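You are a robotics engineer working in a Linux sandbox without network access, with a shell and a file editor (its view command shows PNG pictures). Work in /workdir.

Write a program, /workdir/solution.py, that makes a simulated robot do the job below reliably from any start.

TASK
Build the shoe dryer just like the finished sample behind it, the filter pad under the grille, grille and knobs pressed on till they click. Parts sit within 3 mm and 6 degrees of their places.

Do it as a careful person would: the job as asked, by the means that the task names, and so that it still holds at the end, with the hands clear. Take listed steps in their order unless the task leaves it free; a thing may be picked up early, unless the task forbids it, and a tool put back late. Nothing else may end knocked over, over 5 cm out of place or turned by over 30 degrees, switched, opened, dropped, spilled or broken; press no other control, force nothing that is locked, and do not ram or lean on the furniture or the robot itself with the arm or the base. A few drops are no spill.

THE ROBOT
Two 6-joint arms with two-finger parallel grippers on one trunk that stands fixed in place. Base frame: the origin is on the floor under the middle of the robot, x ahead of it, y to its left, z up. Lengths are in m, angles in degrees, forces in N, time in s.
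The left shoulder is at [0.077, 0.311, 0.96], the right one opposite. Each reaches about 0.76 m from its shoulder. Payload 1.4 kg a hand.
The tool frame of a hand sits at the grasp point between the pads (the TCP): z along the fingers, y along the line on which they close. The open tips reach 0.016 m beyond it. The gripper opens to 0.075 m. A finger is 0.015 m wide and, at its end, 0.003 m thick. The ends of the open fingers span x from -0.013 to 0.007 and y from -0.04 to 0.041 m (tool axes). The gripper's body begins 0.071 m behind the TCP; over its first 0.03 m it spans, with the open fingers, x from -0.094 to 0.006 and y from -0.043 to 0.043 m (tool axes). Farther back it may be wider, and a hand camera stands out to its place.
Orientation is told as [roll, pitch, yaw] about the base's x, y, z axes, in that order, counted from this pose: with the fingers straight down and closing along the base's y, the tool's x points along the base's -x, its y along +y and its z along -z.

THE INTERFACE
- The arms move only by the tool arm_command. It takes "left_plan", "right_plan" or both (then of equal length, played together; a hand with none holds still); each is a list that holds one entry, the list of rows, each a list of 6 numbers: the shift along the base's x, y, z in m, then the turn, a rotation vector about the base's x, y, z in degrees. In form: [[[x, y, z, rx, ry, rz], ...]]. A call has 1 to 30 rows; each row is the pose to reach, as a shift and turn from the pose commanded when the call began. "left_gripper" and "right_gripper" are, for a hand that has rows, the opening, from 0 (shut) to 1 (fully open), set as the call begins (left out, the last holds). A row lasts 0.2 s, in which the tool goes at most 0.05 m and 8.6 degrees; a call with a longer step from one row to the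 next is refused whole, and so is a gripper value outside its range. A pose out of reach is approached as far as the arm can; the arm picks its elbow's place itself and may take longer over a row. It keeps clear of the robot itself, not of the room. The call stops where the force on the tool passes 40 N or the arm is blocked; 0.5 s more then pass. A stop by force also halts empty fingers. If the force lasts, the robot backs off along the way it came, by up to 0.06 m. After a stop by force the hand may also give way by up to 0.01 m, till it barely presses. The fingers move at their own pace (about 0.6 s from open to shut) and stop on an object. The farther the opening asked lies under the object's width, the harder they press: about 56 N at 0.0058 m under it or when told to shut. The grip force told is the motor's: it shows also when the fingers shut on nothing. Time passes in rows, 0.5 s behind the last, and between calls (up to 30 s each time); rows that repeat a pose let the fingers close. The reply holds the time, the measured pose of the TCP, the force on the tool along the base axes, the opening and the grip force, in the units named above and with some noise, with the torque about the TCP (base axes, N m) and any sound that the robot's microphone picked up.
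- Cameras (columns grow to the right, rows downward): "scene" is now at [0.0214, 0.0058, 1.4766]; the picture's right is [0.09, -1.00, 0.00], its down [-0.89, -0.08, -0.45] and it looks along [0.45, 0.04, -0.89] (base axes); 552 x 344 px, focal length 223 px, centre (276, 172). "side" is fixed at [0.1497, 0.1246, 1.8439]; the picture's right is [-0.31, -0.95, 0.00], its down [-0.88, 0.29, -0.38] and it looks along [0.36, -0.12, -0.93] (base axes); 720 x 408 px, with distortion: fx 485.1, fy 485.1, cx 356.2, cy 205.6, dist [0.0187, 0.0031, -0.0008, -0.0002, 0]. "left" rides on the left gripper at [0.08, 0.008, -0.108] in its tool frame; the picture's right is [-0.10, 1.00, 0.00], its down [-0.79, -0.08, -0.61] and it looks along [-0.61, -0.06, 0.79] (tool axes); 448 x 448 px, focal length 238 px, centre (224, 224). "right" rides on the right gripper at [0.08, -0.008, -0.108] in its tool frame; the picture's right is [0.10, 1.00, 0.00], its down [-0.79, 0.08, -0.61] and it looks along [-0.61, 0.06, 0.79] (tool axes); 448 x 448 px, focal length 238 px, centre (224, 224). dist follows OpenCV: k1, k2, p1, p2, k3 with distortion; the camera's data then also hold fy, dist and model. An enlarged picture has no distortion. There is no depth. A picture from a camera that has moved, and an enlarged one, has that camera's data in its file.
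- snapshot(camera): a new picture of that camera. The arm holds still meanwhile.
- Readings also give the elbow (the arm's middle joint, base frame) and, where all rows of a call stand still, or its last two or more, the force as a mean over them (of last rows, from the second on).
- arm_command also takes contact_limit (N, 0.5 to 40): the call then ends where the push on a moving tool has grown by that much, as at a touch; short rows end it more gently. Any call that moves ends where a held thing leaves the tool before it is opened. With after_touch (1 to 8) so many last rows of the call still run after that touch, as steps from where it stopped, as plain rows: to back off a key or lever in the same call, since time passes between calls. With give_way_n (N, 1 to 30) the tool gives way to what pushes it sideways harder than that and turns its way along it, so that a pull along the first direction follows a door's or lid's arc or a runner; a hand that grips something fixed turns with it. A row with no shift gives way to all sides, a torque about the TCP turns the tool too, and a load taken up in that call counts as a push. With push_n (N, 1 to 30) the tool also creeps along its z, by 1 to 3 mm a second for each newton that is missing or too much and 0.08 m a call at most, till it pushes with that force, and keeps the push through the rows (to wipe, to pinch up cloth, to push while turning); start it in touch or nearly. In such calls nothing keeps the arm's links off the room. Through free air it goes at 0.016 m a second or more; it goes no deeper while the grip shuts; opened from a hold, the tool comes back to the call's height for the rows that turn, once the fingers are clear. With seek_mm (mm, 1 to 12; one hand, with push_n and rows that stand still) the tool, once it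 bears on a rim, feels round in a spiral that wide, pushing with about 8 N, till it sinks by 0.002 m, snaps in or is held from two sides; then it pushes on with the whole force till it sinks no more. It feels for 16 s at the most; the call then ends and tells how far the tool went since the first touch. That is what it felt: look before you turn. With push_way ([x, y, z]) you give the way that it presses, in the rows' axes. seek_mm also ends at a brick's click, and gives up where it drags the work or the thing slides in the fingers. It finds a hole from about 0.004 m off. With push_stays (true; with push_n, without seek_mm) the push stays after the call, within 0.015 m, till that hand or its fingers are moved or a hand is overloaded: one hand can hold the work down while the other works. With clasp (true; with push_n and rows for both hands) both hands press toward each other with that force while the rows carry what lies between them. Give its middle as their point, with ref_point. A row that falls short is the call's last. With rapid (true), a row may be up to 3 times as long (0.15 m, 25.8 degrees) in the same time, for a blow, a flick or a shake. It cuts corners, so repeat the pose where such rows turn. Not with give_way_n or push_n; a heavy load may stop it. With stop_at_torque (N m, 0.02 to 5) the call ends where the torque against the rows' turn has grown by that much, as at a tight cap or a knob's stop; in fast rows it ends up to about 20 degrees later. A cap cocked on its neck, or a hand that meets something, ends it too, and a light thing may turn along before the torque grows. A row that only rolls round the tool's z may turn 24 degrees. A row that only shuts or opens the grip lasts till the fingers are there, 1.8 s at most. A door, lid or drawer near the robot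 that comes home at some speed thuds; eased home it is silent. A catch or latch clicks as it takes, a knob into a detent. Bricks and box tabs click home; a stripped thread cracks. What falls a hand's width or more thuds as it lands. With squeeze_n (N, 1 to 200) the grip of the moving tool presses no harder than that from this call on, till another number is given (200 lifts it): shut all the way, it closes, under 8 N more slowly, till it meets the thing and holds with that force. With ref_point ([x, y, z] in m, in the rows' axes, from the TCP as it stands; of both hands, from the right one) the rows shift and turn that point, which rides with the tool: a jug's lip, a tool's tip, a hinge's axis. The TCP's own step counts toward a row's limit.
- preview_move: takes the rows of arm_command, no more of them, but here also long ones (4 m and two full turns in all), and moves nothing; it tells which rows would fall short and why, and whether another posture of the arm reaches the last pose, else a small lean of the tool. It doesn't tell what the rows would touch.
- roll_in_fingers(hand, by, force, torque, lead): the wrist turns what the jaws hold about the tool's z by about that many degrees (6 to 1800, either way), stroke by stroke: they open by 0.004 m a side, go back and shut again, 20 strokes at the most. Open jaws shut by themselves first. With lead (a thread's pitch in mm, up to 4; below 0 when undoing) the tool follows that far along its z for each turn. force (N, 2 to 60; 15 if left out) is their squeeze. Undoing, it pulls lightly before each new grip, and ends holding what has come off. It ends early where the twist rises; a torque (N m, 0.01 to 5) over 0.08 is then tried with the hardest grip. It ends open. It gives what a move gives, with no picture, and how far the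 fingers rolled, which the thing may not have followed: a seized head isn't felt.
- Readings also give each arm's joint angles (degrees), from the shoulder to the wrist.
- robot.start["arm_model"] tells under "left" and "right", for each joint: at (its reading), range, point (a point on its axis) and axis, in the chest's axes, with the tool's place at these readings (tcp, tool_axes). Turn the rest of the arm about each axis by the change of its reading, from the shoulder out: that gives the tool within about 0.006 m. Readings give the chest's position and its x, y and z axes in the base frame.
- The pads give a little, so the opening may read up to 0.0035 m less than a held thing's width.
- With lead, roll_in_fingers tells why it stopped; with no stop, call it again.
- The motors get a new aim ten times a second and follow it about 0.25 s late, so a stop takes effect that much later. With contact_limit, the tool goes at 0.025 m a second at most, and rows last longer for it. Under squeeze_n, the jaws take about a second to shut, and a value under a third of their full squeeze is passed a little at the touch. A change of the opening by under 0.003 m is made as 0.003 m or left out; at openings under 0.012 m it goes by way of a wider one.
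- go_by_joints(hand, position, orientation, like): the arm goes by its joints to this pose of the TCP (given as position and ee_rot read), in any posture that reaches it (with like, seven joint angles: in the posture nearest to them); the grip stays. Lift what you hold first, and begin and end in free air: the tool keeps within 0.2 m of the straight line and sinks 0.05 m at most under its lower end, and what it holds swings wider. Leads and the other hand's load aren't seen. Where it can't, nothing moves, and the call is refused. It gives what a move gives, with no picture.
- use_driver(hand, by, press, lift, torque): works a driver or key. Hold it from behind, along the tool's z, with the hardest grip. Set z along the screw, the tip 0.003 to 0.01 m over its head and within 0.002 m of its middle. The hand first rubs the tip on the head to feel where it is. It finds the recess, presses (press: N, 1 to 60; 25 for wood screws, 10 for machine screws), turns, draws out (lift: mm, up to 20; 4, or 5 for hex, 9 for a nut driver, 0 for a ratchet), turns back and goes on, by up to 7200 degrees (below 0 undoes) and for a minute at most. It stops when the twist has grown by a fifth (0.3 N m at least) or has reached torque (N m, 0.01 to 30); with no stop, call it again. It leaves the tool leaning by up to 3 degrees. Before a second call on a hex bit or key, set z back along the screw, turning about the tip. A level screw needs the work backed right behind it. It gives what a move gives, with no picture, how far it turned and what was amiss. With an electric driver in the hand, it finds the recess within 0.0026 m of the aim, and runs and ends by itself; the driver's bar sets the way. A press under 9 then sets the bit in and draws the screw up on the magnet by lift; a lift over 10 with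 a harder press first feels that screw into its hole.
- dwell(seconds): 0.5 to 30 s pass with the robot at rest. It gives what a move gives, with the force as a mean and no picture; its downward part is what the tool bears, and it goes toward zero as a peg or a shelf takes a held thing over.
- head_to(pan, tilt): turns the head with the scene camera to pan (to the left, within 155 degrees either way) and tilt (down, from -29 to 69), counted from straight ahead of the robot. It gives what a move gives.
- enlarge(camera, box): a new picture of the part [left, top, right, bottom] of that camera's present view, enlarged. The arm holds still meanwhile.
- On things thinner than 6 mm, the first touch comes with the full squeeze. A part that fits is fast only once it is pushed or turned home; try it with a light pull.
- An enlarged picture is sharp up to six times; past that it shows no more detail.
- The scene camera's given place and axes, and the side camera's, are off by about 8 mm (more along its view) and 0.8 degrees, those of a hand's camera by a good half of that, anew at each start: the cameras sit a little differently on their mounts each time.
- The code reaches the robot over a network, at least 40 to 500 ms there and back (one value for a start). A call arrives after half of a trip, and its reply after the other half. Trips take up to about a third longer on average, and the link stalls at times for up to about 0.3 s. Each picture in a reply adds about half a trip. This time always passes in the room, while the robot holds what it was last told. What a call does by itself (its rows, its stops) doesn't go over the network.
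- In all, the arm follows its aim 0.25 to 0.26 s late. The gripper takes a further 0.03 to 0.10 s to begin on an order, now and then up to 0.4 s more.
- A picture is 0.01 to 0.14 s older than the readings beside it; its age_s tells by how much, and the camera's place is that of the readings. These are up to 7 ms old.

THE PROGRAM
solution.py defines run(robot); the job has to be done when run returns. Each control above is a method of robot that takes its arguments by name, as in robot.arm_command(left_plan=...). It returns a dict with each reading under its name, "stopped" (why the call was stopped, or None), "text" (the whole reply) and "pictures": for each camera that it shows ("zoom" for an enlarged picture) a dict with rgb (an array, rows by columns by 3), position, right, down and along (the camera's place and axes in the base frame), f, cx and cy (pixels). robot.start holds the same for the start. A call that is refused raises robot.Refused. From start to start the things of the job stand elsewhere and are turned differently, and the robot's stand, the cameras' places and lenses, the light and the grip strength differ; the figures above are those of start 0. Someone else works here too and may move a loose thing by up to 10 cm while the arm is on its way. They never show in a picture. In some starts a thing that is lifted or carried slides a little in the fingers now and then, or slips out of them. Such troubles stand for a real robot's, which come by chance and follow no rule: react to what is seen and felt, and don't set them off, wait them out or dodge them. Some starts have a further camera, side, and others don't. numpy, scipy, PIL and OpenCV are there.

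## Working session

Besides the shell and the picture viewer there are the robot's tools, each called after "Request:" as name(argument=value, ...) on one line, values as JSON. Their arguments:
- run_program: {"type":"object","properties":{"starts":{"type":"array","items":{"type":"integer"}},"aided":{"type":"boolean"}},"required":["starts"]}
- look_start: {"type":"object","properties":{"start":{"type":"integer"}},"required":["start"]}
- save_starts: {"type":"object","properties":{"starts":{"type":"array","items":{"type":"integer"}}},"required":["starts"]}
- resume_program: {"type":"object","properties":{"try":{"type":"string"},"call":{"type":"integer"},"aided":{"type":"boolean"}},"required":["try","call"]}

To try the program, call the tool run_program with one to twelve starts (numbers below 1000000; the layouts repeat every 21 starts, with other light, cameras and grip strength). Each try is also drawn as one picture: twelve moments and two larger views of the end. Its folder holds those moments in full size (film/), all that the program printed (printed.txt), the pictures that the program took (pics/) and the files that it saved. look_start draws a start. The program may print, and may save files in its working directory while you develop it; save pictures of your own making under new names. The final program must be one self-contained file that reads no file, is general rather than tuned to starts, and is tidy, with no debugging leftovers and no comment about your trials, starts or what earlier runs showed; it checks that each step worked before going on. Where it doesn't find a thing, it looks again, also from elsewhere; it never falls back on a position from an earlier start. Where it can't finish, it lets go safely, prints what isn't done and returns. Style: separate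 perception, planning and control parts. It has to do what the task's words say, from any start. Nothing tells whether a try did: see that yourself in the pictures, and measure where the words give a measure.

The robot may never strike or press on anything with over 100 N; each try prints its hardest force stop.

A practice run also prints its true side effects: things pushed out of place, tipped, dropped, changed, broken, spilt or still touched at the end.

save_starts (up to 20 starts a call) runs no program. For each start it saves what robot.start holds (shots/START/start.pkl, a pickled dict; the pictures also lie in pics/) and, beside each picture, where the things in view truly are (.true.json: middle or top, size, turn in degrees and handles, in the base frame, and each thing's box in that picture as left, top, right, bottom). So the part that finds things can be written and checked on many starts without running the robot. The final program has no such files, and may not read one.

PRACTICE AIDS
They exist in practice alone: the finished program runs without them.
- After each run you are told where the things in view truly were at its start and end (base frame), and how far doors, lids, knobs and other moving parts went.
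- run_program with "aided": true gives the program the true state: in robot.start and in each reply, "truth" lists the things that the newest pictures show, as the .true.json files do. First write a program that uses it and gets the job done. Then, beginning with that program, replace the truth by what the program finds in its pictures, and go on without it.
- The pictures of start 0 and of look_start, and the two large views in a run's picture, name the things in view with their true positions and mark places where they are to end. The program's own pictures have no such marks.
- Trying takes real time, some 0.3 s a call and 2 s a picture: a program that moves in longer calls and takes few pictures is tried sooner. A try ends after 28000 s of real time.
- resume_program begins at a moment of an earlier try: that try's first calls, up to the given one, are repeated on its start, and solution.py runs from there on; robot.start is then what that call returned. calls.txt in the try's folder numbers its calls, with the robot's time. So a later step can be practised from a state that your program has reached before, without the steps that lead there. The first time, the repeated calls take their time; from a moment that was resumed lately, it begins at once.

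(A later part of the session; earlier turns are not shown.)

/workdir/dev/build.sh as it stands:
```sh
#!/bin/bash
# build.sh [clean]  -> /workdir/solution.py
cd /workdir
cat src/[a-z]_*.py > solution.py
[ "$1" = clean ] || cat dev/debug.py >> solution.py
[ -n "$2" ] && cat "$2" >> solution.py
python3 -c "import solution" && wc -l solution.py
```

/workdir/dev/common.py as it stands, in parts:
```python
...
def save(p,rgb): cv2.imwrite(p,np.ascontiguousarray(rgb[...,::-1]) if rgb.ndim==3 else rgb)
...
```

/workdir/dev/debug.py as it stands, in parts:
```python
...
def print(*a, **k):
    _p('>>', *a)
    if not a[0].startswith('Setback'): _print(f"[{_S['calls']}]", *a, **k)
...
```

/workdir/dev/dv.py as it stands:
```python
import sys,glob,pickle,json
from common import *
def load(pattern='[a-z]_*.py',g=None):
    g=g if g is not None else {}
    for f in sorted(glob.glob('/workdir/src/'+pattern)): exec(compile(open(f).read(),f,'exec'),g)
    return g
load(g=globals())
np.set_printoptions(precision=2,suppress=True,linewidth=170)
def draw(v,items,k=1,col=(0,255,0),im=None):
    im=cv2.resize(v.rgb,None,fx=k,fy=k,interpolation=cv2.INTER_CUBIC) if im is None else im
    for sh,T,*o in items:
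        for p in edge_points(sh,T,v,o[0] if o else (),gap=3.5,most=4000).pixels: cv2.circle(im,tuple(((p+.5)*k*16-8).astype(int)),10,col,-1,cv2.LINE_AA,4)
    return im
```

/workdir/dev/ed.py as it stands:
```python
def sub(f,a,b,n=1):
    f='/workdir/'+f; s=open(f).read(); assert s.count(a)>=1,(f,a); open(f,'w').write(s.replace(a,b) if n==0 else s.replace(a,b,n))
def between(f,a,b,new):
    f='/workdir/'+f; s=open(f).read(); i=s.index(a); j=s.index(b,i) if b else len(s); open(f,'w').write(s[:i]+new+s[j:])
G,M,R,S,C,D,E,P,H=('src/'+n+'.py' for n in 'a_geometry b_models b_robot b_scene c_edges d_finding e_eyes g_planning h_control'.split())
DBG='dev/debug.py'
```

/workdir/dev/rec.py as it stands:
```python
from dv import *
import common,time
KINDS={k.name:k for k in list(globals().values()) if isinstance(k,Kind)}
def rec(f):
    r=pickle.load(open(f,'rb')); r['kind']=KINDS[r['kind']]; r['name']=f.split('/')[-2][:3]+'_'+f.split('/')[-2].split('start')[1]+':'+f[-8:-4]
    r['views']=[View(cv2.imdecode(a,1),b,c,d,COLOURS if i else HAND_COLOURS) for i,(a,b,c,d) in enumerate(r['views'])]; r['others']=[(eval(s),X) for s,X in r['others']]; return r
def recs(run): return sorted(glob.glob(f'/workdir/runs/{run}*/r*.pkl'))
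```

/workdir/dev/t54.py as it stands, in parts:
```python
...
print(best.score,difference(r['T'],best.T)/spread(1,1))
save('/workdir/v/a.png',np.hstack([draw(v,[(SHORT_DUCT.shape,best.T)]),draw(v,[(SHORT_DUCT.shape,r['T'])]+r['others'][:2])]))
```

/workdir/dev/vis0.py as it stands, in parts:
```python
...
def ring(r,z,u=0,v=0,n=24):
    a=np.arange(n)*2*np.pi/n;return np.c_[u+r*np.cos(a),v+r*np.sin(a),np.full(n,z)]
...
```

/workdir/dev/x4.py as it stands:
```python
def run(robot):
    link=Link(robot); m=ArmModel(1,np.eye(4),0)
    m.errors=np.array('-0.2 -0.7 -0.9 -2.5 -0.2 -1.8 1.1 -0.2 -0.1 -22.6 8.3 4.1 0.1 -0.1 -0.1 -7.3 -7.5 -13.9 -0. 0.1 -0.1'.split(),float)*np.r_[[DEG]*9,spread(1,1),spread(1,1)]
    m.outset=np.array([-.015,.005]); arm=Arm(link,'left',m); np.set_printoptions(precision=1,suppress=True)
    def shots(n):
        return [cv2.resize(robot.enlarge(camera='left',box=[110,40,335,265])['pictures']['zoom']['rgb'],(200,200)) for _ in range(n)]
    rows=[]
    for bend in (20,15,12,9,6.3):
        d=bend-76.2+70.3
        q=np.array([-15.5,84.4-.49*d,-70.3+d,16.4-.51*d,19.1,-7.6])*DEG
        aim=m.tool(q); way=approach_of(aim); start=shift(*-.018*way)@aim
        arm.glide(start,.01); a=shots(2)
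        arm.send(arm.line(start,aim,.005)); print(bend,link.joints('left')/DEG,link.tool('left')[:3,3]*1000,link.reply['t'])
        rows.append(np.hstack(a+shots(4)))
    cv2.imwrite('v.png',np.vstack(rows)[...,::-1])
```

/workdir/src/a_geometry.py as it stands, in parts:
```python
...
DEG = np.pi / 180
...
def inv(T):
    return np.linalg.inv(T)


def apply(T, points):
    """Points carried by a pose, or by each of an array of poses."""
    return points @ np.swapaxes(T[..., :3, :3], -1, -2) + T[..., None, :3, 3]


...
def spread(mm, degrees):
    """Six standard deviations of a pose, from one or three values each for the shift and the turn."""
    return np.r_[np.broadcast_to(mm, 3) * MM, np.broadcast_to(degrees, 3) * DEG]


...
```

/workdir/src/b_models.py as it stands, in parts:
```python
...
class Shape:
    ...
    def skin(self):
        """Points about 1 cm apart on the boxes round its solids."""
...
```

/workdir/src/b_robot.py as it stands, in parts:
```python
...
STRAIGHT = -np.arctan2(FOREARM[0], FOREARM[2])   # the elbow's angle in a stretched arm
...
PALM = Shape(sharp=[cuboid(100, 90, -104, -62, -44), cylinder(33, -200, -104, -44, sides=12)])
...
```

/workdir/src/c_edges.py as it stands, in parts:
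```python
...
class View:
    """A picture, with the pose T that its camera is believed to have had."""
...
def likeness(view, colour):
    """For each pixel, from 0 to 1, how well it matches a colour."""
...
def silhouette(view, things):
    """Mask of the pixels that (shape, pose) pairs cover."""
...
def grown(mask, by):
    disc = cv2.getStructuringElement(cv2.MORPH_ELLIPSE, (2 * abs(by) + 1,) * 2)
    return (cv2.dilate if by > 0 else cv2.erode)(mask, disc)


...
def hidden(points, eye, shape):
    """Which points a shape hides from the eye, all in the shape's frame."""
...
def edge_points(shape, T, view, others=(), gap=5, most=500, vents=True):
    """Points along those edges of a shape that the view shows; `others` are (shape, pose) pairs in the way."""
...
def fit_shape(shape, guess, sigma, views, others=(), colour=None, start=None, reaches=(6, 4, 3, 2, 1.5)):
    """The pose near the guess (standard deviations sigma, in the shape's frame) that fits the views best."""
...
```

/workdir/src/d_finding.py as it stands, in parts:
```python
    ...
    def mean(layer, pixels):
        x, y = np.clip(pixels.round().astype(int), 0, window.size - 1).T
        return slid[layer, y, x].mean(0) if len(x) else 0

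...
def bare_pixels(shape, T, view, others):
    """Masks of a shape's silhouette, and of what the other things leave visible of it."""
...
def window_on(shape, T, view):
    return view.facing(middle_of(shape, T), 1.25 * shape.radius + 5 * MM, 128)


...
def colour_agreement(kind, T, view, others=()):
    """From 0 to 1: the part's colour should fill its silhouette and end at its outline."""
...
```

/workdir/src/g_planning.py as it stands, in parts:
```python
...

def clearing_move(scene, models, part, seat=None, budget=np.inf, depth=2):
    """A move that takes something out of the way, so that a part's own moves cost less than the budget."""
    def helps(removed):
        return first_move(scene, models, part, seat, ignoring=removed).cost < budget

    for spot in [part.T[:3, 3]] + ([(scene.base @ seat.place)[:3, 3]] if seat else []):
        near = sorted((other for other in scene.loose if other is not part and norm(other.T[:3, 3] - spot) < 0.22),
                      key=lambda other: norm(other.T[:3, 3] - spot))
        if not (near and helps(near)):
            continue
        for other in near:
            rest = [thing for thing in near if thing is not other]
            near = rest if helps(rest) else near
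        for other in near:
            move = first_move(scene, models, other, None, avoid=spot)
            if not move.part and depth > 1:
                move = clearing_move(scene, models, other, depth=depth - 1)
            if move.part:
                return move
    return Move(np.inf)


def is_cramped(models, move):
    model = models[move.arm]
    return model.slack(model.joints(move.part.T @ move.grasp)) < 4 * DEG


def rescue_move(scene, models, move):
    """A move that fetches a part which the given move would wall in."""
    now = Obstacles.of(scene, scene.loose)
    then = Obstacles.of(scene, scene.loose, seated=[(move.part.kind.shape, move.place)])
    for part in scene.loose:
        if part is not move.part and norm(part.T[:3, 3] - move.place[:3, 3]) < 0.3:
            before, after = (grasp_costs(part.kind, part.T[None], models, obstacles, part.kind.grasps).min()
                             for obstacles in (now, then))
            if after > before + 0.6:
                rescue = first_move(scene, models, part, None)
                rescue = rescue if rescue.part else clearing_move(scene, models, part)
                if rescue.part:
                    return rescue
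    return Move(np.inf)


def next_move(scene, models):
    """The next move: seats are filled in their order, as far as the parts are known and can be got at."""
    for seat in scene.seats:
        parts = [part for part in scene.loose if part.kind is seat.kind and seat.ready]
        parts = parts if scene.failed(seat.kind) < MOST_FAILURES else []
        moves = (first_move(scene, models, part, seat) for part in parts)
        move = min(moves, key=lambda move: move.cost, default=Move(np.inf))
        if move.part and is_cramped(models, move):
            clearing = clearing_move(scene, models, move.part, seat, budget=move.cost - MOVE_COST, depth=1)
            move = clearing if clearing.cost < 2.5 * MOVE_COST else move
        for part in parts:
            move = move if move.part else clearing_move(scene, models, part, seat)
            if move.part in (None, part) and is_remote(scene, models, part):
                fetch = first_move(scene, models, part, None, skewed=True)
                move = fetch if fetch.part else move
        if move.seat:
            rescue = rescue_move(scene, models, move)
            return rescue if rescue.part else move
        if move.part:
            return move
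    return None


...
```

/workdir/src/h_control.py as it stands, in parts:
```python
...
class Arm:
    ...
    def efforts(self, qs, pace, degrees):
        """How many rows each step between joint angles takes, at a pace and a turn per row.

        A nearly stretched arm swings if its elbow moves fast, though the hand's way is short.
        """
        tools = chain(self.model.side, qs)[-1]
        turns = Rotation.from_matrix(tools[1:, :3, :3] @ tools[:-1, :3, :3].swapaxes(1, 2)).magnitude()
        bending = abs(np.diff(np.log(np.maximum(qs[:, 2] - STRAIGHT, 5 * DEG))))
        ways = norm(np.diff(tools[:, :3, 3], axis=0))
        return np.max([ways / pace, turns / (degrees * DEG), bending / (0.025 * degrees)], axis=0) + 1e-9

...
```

View /workdir/runs/037_start56/v.png

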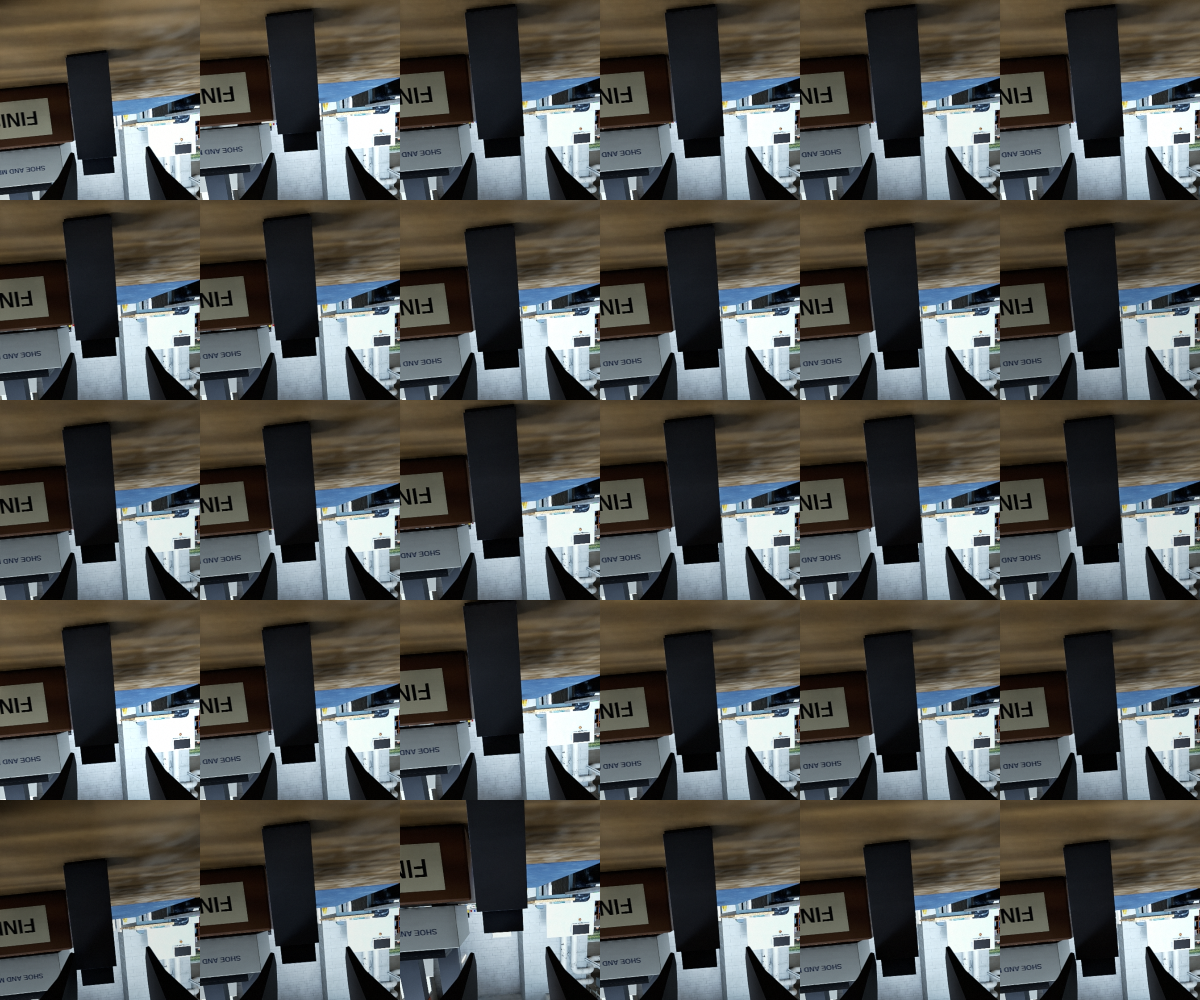

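```bash
cd /workdir/dev && cat > e1.py <<'E'
from ed import *
sub(H,'''        bending = abs(np.diff(np.log(np.maximum(qs[:, 2] - STRAIGHT, 5 * DEG))))
''','''        bending = abs(np.diff(1 / np.maximum(qs[:, 2] - STRAIGHT, 5 * DEG)))
''')
sub(H,'bending / (0.025 * degrees)','bending / (0.025 * degrees)')
E
python3 e1.py; cd ..; sed -i 's/for bend in (20,15,12,9,6.3)/for bend in (20,12,9,6.3,12)/' dev/x4.py; dev/build.sh clean dev/x4.py; python3 -c "
import numpy as np
for a,b in((6.3,30),(12,36),(20,40),(30,45),(45,90)): print(a,b,np.log(b/a)/.1875,(1/np.radians(a)-1/np.radians(b))/.1875)"
```

```text
2560 solution.py
6.3 30 8.323454657411565 38.318447251077274
12 36 5.8592655395632525 16.976527263135498
20 40 3.6967849629863747 7.639437268410976
30 45 2.162480576576877 3.395305452627101
45 90 3.6967849629863747 3.3953054526271007
```

Request:
resume_program(try="031_start56", call=353)

```text
start 56: the program ran to its end; ended at 718 s after 42 calls; force stops 0; side effects: none; picture: runs/038_start56/film.png
truly, at the start (base frame, m): long duct middle [0.534, 0.258, 0.807], turned 27.0 degrees; long duct middle [0.492, -0.115, 0.807], turned -114.0 degrees; short duct middle [0.756, 0.151, 0.787], turned -85.0 degrees; short duct middle [0.47, -0.047, 0.787], turned 48.0 degrees; shoe nozzle middle [0.783, -0.239, 0.763], turned -56.0 degrees; shoe nozzle middle [0.563, 0.149, 0.763], turned -175.0 degrees; mitten nozzle middle [0.578, 0.38, 0.769], turned 163.0 degrees; mitten nozzle middle [0.693, -0.255, 0.769], turned -91.0 degrees; filter pad middle [0.47, -0.193, 0.749], turned 143.0 degrees; cedar block middle [0.544, -0.346, 0.762], turned 106.0 degrees; filter grille middle [0.461, 0.044, 0.746], turned -21.0 degrees; heat knob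 middle [0.519, 0.329, 0.749], turned 29.0 degrees; timer knob middle [0.533, -0.419, 0.749], turned -145.0 degrees
truly, at the end (base frame, m): long duct middle [0.534, 0.258, 0.807], turned 27.0 degrees; long duct middle [0.479, -0.237, 0.807], turned -164.0 degrees; short duct middle [0.756, 0.151, 0.787], turned -85.0 degrees; short duct middle [0.65, -0.051, 0.817], turned 90.0 degrees; shoe nozzle middle [0.783, -0.239, 0.763], turned -56.0 degrees; shoe nozzle middle [0.563, 0.149, 0.763], turned -175.0 degrees; mitten nozzle middle [0.578, 0.38, 0.769], turned 163.0 degrees; mitten nozzle middle [0.693, -0.255, 0.769], turned -91.0 degrees; filter pad middle [0.588, 0.05, 0.779], turned 90.0 degrees; cedar block middle [0.588, -0.02, 0.792], turned 90.0 degrees; filter grille middle [0.588, 0.05, 0.796], turned 90.0 degrees; heat knob middle [0.588, -0.068, 0.8], turned 29.0 degrees; timer knob middle [0.588, -0.118, 0.8], turned -25.0 degrees; dryer base middle [0.62, -0.02, 0.771], turned -90.0 degrees
20 [-15.6  77.4 -55.2   8.5  19.6  -7.7] [752.6 158.8 824.9] 658.1
12 [-15.6  81.2 -63.1  12.7  19.6  -7.6] [757.2 157.9 824.4] 667.7
9 [-15.5  82.  -64.7  13.6  19.6  -7.6] [757.8 158.  823.9] 680.4
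6.3 [-15.5  82.9 -65.9  13.9  19.6  -7.6] [758.4 158.  821.3] 698.3
12 [-15.5  81.3 -63.4  12.9  19.6  -7.6] [757.7 158.2 825.6] 715.2
```

View /workdir/runs/038_start56/v.png

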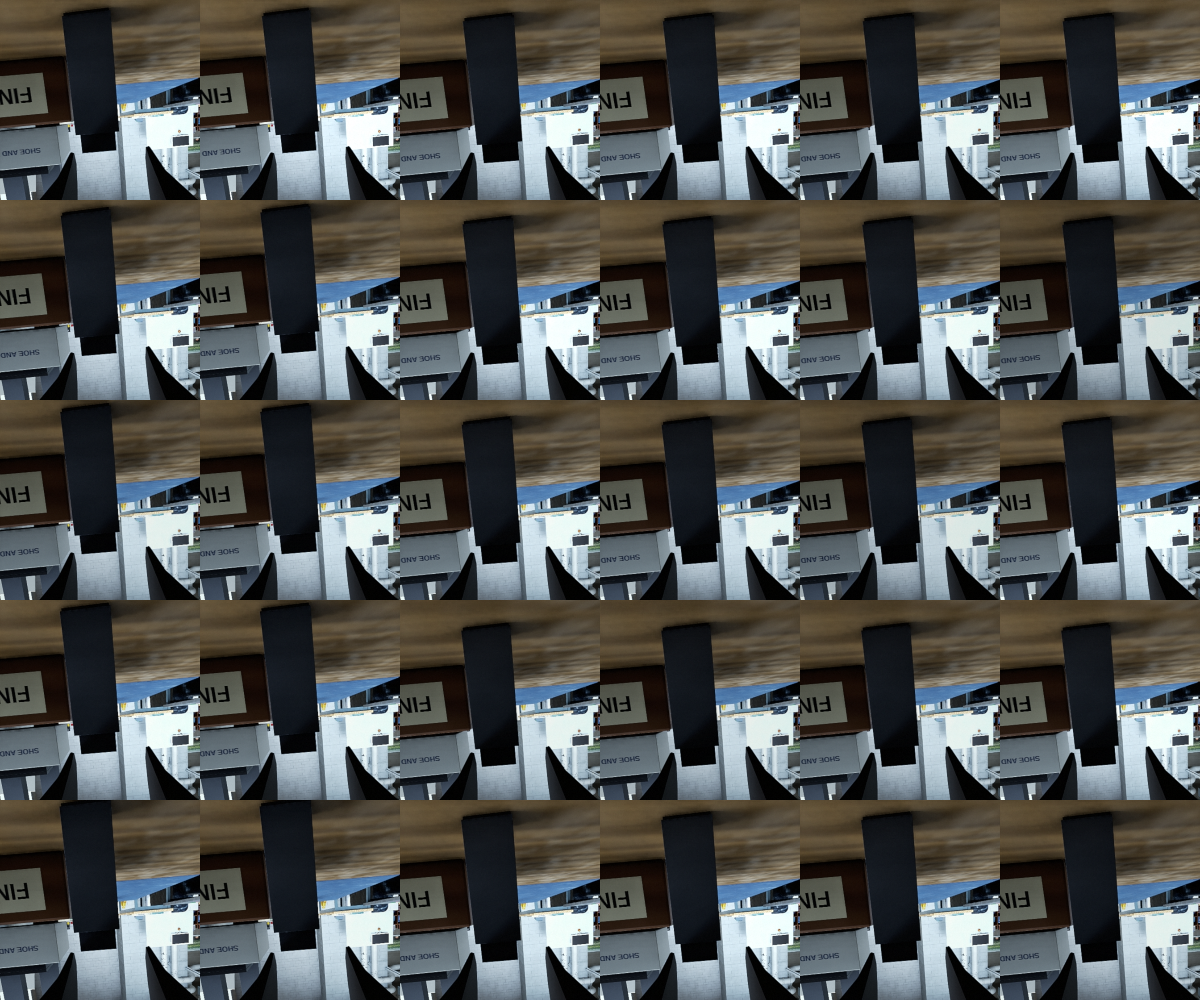

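```bash
cd /workdir/dev && cat > e1.py <<'E'
from ed import *
between(P,'def is_cramped(','def rescue_move(','')
between(P,'        if move.part and is_cramped(models, move):','        for part in parts:\n            move = move if','')
sub(P,'def clearing_move(scene, models, part, seat=None, budget=np.inf, depth=2):','def clearing_move(scene, models, part, seat=None, depth=2):')
sub(P,'''A move that takes something out of the way, so that a part's own moves cost less than the budget.''','''A move that takes something out of the way of a part's move.''')
sub(P,'ignoring=removed).cost < budget','ignoring=removed).part is not None')
E
python3 e1.py; ./build.sh; cat ../src/c_edges.py; cat > t58.py <<'E'
from rec import *
np.set_printoptions(precision=1,suppress=True,linewidth=200)
a=rec('/workdir/runs/031_start56/r0665.pkl'); k=a['kind']; v=a['views']; o=a['others']
tool=[X for s,X in o if s is PALM][0]; ims=[]
for T in (tool@a['hold'],a['T']):
    f=fit_shape(k.shape,T,spread(1,1),v,o,k.colour,reaches=(3,2,1.5))
    print(f.quality,f.count,colour_agreement(k,f.T,v[0],o),[fit_shape(k.shape,f.T,spread(.1,.1),[w],o,k.colour,reaches=(1.5,)).quality for w in v],[len(edge_points(k.shape,f.T,w,o).points) for w in v])
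    w=View((255*(v[0].rgb/255.)**.5).astype(np.uint8),v[0].f,v[0].centre,v[0].T); ims.append(draw(w,[(k.shape,f.T)]))
save('/workdir/v/a.png',cv2.resize(np.hstack(ims+[w.rgb]),None,fx=1.3,fy=1.3))
E
python3 t58.py
```

```text
2690 solution.py
# ======================================================================================================
# Perception: fitting a shape's edges to a picture
# ======================================================================================================


def camera_pose(picture):
    return pose(np.array([picture["right"], picture["down"], picture["along"]]).T, picture["position"])


def intrinsics(f, centre):
    return np.array([[f, 0, centre[0]], [0, f, centre[1]], [0, 0, 1]])


def project(camera, f, centre, points):
    p = apply(inv(camera), points)
    return p[..., :2] / np.maximum(p[..., 2:], 1e-3) * f + centre


class View:
    """A picture, with the pose T that its camera is believed to have had."""

    def __init__(self, rgb, f, centre, T, colours=COLOURS, shown=None):
        self.rgb, self.f, self.centre, self.T, self.colours = rgb, f, np.asarray(centre), T, colours
        self.shown = np.ones(rgb.shape[:2], np.uint8) if shown is None else shown
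        self.size = np.array(rgb.shape[1::-1])
        self.image = cv2.GaussianBlur(rgb.astype(np.float32), (0, 0), 0.8)
        self.cache = {}

    def facing(self, point, radius, size):
        """The part of the view within the radius round a point, as a camera aimed at that point would see it."""
        way = point - self.T[:3, 3]
        T = moved(self.T, np.r_[0, 0, 0, turn_between(self.T[:3, 2], way)])
        f, centre = size / 2 * norm(way) / radius, np.full(2, (size - 1) / 2)
        source = intrinsics(self.f, self.centre) @ self.T[:3, :3].T @ T[:3, :3] @ inv(intrinsics(f, centre))
        image = cv2.GaussianBlur(self.rgb, (0, 0), 0.4 * self.f / f) if self.f > 1.5 * f else self.rgb
        flags = cv2.INTER_LINEAR | cv2.WARP_INVERSE_MAP
        rgb = cv2.warpPerspective(image, source, (size, size), flags=flags, borderMode=cv2.BORDER_REPLICATE)
        shown = cv2.warpPerspective(self.shown, source, (size, size), flags=flags)
        return View(rgb, f, centre, T, self.colours, shown)

    def pixels(self, points, T=np.eye(4)):
        return project(inv(T) @ self.T, self.f, self.centre, points)

    def rays(self, pixels):
        flat = (np.asarray(pixels, float) - self.centre) / self.f
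        return np.concatenate([flat, np.ones(flat.shape[:-1] + (1,))], -1) @ self.T[:3, :3].T

    def on_level(self, pixels, z):
        """Where the pixels' rays meet the level plane at height z."""
        rays = self.rays(pixels)
        return self.T[:3, 3] + rays * (z - self.T[2, 3]) / np.minimum(rays[..., 2:], -1e-3)

    def holds(self, pixels, border=4):
        return ((pixels > border) & (pixels < self.size - 1 - border)).all(-1)


def likeness(view, colour):
    """For each pixel, from 0 to 1, how well it matches a colour."""
    if colour not in view.cache:
        hue, saturation, value = cv2.split(cv2.cvtColor(view.image / 255, cv2.COLOR_RGB2HSV))
        saturation *= value / (value + 0.02)
        match = 0
        for (h0, h1), (s0, s1), (v0, v1) in view.colours[colour]:
            beyond = [(abs((hue - (h0 + h1) / 2 + 180) % 360 - 180) - (h1 - h0) / 2) / 6 - (h1 - h0 == 360),
                      (s0 - saturation) / 0.14 - (s0 == 0), (saturation - s1) / 0.14 - (s1 == 1),
                      (v0 - value) / 0.1 - (v0 == 0), (value - v1) / 0.14 - (v1 == 1)]
            match = np.maximum(match, np.clip(0.5 - np.maximum.reduce(beyond), 0, 1))
        view.cache[colour] = match.astype(np.float32)
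    return view.cache[colour]


def silhouette(view, things):
    """Mask of the pixels that (shape, pose) pairs cover."""
    mask = np.zeros(view.rgb.shape[:2], np.uint8)
    for shape, T in things:
        for solid in shape.solids:
            if apply(inv(view.T) @ T, solid)[:, 2].min() > 0.005:
                corners = np.clip(view.pixels(solid, T), -2e4, 2e4)
                cv2.fillConvexPoly(mask, cv2.convexHull((corners * 16).astype(np.int32)), 1, shift=4)
    return mask


def grown(mask, by):
    disc = cv2.getStructuringElement(cv2.MORPH_ELLIPSE, (2 * abs(by) + 1,) * 2)
    return (cv2.dilate if by > 0 else cv2.erode)(mask, disc)


def lookup(image, pixels):
    x, y = pixels[..., 0].astype(np.float32), pixels[..., 1].astype(np.float32)
    return cv2.remap(image, x, y, cv2.INTER_LINEAR, borderMode=cv2.BORDER_REPLICATE)


def hidden(points, eye, shape):
    """Which points a shape hides from the eye, all in the shape's frame."""
    way, length = unit(eye - points), norm(eye - points)
    out = np.zeros(len(points), bool)
    along = ((shape.middle - points) * way).sum(1, keepdims=True)
    near = np.flatnonzero(norm(points + along * way - shape.middle) < shape.radius)
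    for planes in shape.planes if len(near) else ():
        height = points[near] @ planes[:, :3].T + planes[:, 3] + 5e-5
        slope = way[near] @ planes[:, :3].T
        t = -height / np.where(abs(slope) < 1e-9, 1e-9, slope)
        enter, leave = np.where(slope <= -1e-9, t, -9).max(1), np.where(slope > -1e-9, t, 9).min(1)
        out[near] |= np.maximum(enter, 6e-4) < np.minimum(leave, length[near])
    if len(shape.pits):
        at_rim = points[:, :2] - way[:, :2] * points[:, 2:] / np.maximum(way[:, 2:], 1e-3)
        within = [(abs(p[:, None] - shape.pits[:, 2:]) < shape.pits[:, :2] / 2).all(2) for p in (at_rim, points[:, :2])]
        out &= ~((within[0] & within[1]).any(1) & (points[:, 2] < 0))
    return out


@dataclass
class EdgePoints:
    points: np.ndarray    # in the shape's frame
    pixels: np.ndarray
    normals: np.ndarray   # in the picture: into a marking, out of an outline
    outline: np.ndarray
    marking: np.ndarray


def edge_points(shape, T, view, others=(), gap=5, most=500, vents=True):
    """Points along those edges of a shape that the view shows; `others` are (shape, pose) pairs in the way."""
    eye, roles = (inv(T) @ view.T)[:3, 3], shape.roles
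    facing = np.einsum("ekj,ej->ek", shape.normals, unit(eye - shape.ends[:, 0]))
    outline = (facing.prod(1) < 0) & (roles != RIDGE)
    crease = (facing.min(1) > 0.25 * np.isin(roles, (RIDGE, VENT))) & (roles != SMOOTH) & (vents | (roles != VENT))
    edges = np.flatnonzero(outline | crease)
    ahead = (apply(inv(view.T) @ T, shape.ends[edges])[..., 2] > 0.01).all(1)
    ends = view.pixels(shape.ends[edges], T)
    length = np.minimum(norm(ends[:, 1] - ends[:, 0]), 3000) * ahead
    total = np.r_[0, np.cumsum(length)]
    at = np.arange(gap / 2, total[-1], gap)
    k = np.searchsorted(total, at) - 1
    edges, share = edges[k], ((at - total[k]) / length[k])[:, None]
    points = shape.ends[edges, 0] * (1 - share) + shape.ends[edges, 1] * share
    keep = np.flatnonzero(view.holds(view.pixels(points, T)))
    keep = keep[::1 + len(keep) // most]
    keep = keep[~hidden(points[keep], eye, shape)]
    for other, where in others:
        X = inv(where) @ T
        keep = keep[~hidden(apply(X, points[keep]), apply(X, eye[None])[0], other)]
    edges, points = edges[keep], points[keep]
    pixels = view.pixels(points, T)
    tangent = unit(view.pixels(points + 1e-4 * unit(shape.ends[edges, 1] - shape.ends[edges, 0]), T) - pixels)
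    normals = np.c_[tangent[:, 1], -tangent[:, 0]]
    outward = view.pixels(points + 1e-4 * shape.normals[edges].sum(1), T) - pixels
    normals[outline[edges] & ((outward * normals).sum(1) < 0)] *= -1
    return EdgePoints(points, pixels, normals, outline[edges], roles[edges] >= DARK)


def find_edges(view, seen, reach, colour=None):
    """For each edge point: how far along its normal the likeliest edge lies, and how clear it is (0 to 1)."""
    steps = np.arange(-np.ceil(2 * reach) - 3, np.ceil(2 * reach) + 4)
    line = seen.pixels[:, None] + steps[:, None] * seen.normals[:, None]
    aside = 1.5 * seen.normals[:, None, ::-1] * [-1, 1]
    profile = sum(lookup(view.image, line + k * aside) for k in (-1, 0, 1)) / 3
    change = profile[:, 2:] - profile[:, :-2]
    slope = norm(change)
    slope[seen.marking[:, None] & (change.sum(2) > 0)] = 0
    peaks = np.zeros_like(slope)
    peaks[:, 1:-1] = slope[:, 1:-1] * ((slope[:, 1:-1] >= slope[:, 2:]) & (slope[:, 1:-1] > slope[:, :-2]))
    strength = np.maximum(peaks * 14 / np.sqrt(norm(profile[:, 1:-1]) + 60) - 5, 0)
    clear = np.minimum(strength / 25, 1)
    merit = np.sqrt(strength) * np.exp(-0.5 * (steps[1:-1] / reach) ** 2)
    if colour:
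        inside = lookup(likeness(view, colour), line[:, 1:-1] - 2.5 * seen.normals[:, None])
        fitting = np.where(seen.marking[:, None], 1, 0.15 + 0.85 * inside)
        merit, clear = merit * fitting, clear * fitting
    i, k = np.arange(len(merit)), merit.argmax(1).clip(1, merit.shape[1] - 2)
    a, b, c = slope[i, k - 1], slope[i, k], slope[i, k + 1]
    return steps[k + 1] + np.clip(0.5 * (a - c) / np.minimum(a - 2 * b + c, -1e-6), -0.5, 0.5), clear[i, k]


def edge_jacobian(view, T, points, normals):
    """Pixels that each point moves along its normal for a twist of the shape in its own frame."""
    M = inv(view.T) @ T
    p = apply(M, points)
    pull = np.c_[normals, -(normals * p[:, :2] / p[:, 2:]).sum(1)] * view.f / p[:, 2:] @ M[:3, :3]
    return np.c_[pull, np.cross(points, pull)]


@dataclass
class Fit:
    T: np.ndarray
    quality: float = 0.0   # share of the edge points that lie on an edge of the picture
    count: int = 0
    information: np.ndarray = field(default_factory=lambda: np.zeros((6, 6)))


def fit_shape(shape, guess, sigma, views, others=(), colour=None, start=None, reaches=(6, 4, 3, 2, 1.5)):
    """The pose near the guess (standard deviations sigma, in the shape's frame) that fits the views best."""
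    T = guess if start is None else start
    prior = np.diag(1 / np.asarray(sigma) ** 2) if np.ndim(sigma) == 1 else inv(sigma)
    result = Fit(T)
    for reach in reaches:
        matches = []
        for view in views:
            # Each vent looks like the next, so they only count once the rest has come close.
            close = reach <= max(2, 1.2 * MM * view.f / norm(T[:3, 3] - view.T[:3, 3]))
            seen = edge_points(shape, T, view, others, vents=close)
            if len(seen.points) >= 5:
                offset, clear = find_edges(view, seen, reach, colour)
                matches.append((view, seen, seen.pixels + offset[:, None] * seen.normals, clear))
        if not matches:
            return Fit(T)
        for softness in (0.8, 0.6, 0.45):
            information, pull, hits = np.zeros((6, 6)), -prior @ untwist(inv(guess) @ T), []
            for view, seen, targets, clear in matches:
                miss = ((targets - view.pixels(seen.points, T)) * seen.normals).sum(1)
                J = edge_jacobian(view, T, seen.points, seen.normals)
                weight = clear / (1 + (miss / (reach * softness)) ** 2) ** 2 / 4
                information += J.T @ (J * weight[:, None])
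                pull += J.T @ (weight * miss)
                hits.append(np.minimum(3 * clear, 1) * (abs(miss) < 1.3))
            T = T @ twist(np.linalg.solve(prior + information, pull))
        hits = np.concatenate(hits)
        result = Fit(T, float(hits.mean()), len(hits), information)
    return result


0.7062467932701111 167 0.0 [0.706322193145752, 0.0] [167, 0]
0.581525981426239 148 0.9510913491249084 [0.5703498721122742, 0.0] [149, 0]
```

View /workdir/v/a.png

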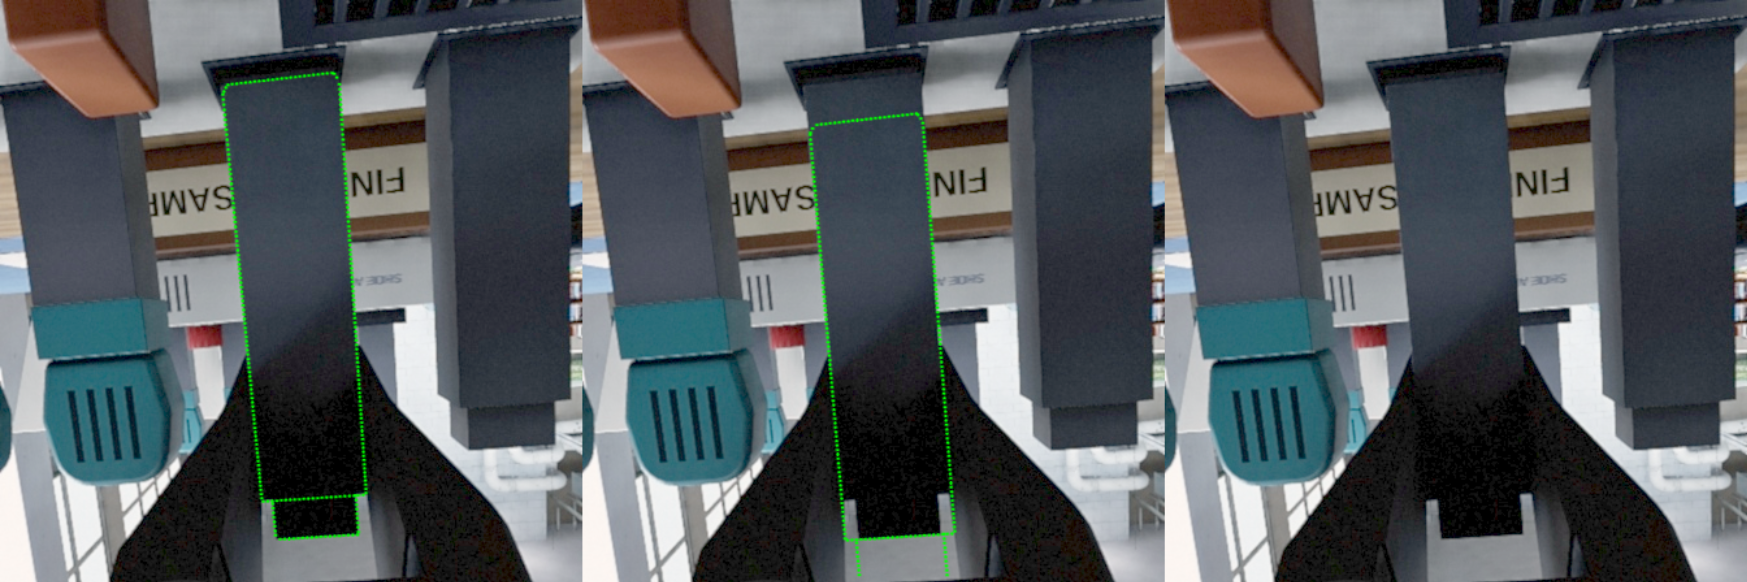

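```bash
cd /workdir/dev && cat > t59.py <<'E'
from rec import *
np.set_printoptions(precision=1,suppress=True,linewidth=200)
a=rec('/workdir/runs/031_start56/r0665.pkl'); k=a['kind']; v=a['views']; o=a['others']
tool=[X for s,X in o if s is PALM][0]; T=tool@a['hold']; w=window_on(k.shape,T,v[0])
own,bare=bare_pixels(k.shape,T,w,o); print(own.sum(),bare.sum(),w.shown.sum())
for i,(s,X) in enumerate(o):
    h=hidden(apply(inv(X)@T,k.shape.skin),(inv(X)@w.T)[:3,3],s)
    if h.any(): print(i,s.high*1000,X[:3,3]*1000,h.sum(),(silhouette(w,[(s,X)])&own).sum(),k.shape.skin[h][:3]*1000)
E
python3 t59.py
```

```text
2483 2365 15461
1 [ 6. 28. 14.] [636.4  30.3 887.9] 5 77 [[ 15.9 -11.9  90. ]
 [ 15.9   0.  120. ]
 [ 15.9  11.9  90. ]]
```

```bash
cd /workdir/dev && sed -i "s/T=tool@a\['hold'\]; w=/T=fit_shape(k.shape,tool@a['hold'],spread(1,1),v,o,k.colour,reaches=(3,2,1.5)).T; print(colour_agreement(k,T,v[0],o),colour_agreement(k,tool@a['hold'],v[0],o)); w=/" t59.py && cat >> t59.py <<'E'
inside = (grown(own, -2) & bare) > 0
around = (grown(own, 6) & ~grown(own, 2) & w.shown & ~grown(silhouette(w, o), 1)) > 0
c=likeness(w,k.colour); print(inside.sum(),around.sum(),c[inside].mean(),c[around])
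E
python3 t59.py
```

```text
0.0 0.0
2488 2369 15471
1 [ 6. 28. 14.] [636.4  30.3 887.9] 4 78 [[ 15.9   0.  120. ]
 [ 15.9  11.9  90. ]
 [ 15.9  11.9 105. ]]
1951 84 0.9405484 [1. 1. 1. 1. 1. 1. 1. 1. 1. 1. 1. 1. 1. 1. 1. 1. 1. 1. 1. 1. 1. 1. 1. 1. 1. 1. 1. 1. 1. 1. 1. 1. 1. 1. 1. 1. 1. 1. 1. 1. 1. 1. 1. 1. 1. 1. 1. 1. 1. 1. 1. 1. 1. 1. 1. 1. 1. 1. 1. 1. 1. 1. 1. 1. 1. 1.
 1. 1. 1. 1. 1. 1. 1. 1. 1. 1. 1. 1. 1. 1. 1. 1. 1. 1.]
```

```bash
cd /workdir/dev && cat > e1.py <<'E'
from ed import *
between(D,'    inside = (grown(own, -2) & bare) > 0','@dataclass\nclass Finding','''    inside, ring = (grown(own, -2) & bare) > 0, grown(own, 6) & ~grown(own, 2)
    around = (ring & window.shown & ~grown(silhouette(window, others), 1)) > 0
    colour = likeness(window, kind.colour)
    if inside.sum() <= 0.12 * own.sum():
        return 0.0
    return float(colour[inside].mean() * (1 - colour[around].sum() / max(around.sum(), ring.sum() / 2, 1)))


''')
E
cat > t60.py <<'E'
# re-fit recorded held/seat views; list the ones whose score is low or whose pose jumps
from rec import *
import sys
np.set_printoptions(precision=1,suppress=True,linewidth=200)
S=[]
for run in sys.argv[1:]:
  for f in recs(run):
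    a=rec(f)
    if a['tag']!='seat' or a['hold'] is None: continue
    k=a['kind']; c=colour_agreement(k,a['T'],a['views'][0],a['others']); S.append((k.name,c))
for n in sorted({n for n,c in S}): print(n,np.percentile([c*100 for m,c in S if m==n],[0,1,5,25,50]))
E
python3 t60.py 031; python3 e1.py; ./build.sh; python3 t60.py 031; cat t47.py | head -30
```

```text
cedar block [62.7 62.8 65.8 80.4 90.6]
filter grille [54.6 55.8 60.6 73.1 80.4]
filter pad [61.3 69.  87.3 97.7 99.7]
heat knob [55.4 55.8 57.  75.7 81.9]
long duct [ 0.   0.  17.  70.2 97.3]
mitten nozzle [77.6 78.7 83.2 92.5 95.1]
shoe nozzle [70.4 76.1 81.  86.5 91.7]
short duct [27.9 46.8 73.7 89.8 98.8]
timer knob [71.  74.6 83.8 96.3 98.9]
2690 solution.py
cedar block [62.7 62.8 65.8 80.4 90.6]
filter grille [62.7 64.3 68.6 74.2 81.8]
filter pad [61.3 69.  87.3 97.8 99.7]
heat knob [55.4 55.8 57.  75.7 81.9]
long duct [69.4 74.  77.7 86.1 98.8]
mitten nozzle [77.6 78.7 83.2 92.5 95.1]
shoe nozzle [79.2 79.4 81.5 86.5 91.7]
short duct [79.9 81.  91.2 97.5 99.5]
timer knob [71.  74.6 83.8 96.3 98.9]
from rec import *
import sys
np.set_printoptions(precision=1,suppress=True,linewidth=200)
fs=[f for run in sys.argv[1:] for f in recs(run) if glob.glob(f.replace('/r0','/d0').replace('.pkl','_ident.jpg'))]
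print(len(fs))
for f in fs:
    r=rec(f); k=r['kind']
    if r['tag']!='ident': continue
    point,base,T0=r['T']; near,above=r['views']
    if np.ndim(point)==1:
        h=[shift(*point-k.shape.middle)]
        goals=[base@s for s in ([shift(*np.r_[WELL,-20]*MM)] if k is PAD else [])]
        h+=[T for g in goals if is_near(g,h[0],.03,np.inf) for T in stuck_poses(k,g)]
    else: h=list(point)
    t=time.time(); F=identify(k,h,above,near,base,r['others'])
    def err(T):
        ts=[t for t in r['truth'] if t['name']==k.name]; c=apply(r['W'] if r['W'] is not None else np.eye(4),middle_of(k.shape,T)[None])[0]
        if not ts: return 'none'
        t=min(ts,key=lambda t:norm(np.array(t['centre'])-c)); return f"{norm(c-t['centre'])*1000:.0f}mm tilt {np.degrees(np.arccos(np.clip(T[2,2],-1,1))):.0f}/{t['tilt']}"
    print(r['name'],k.name,'old',err(T0),'| new',f'{F.score:.2f}',err(F.T),f'{time.time()-t:.0f}s',flush=True)
```

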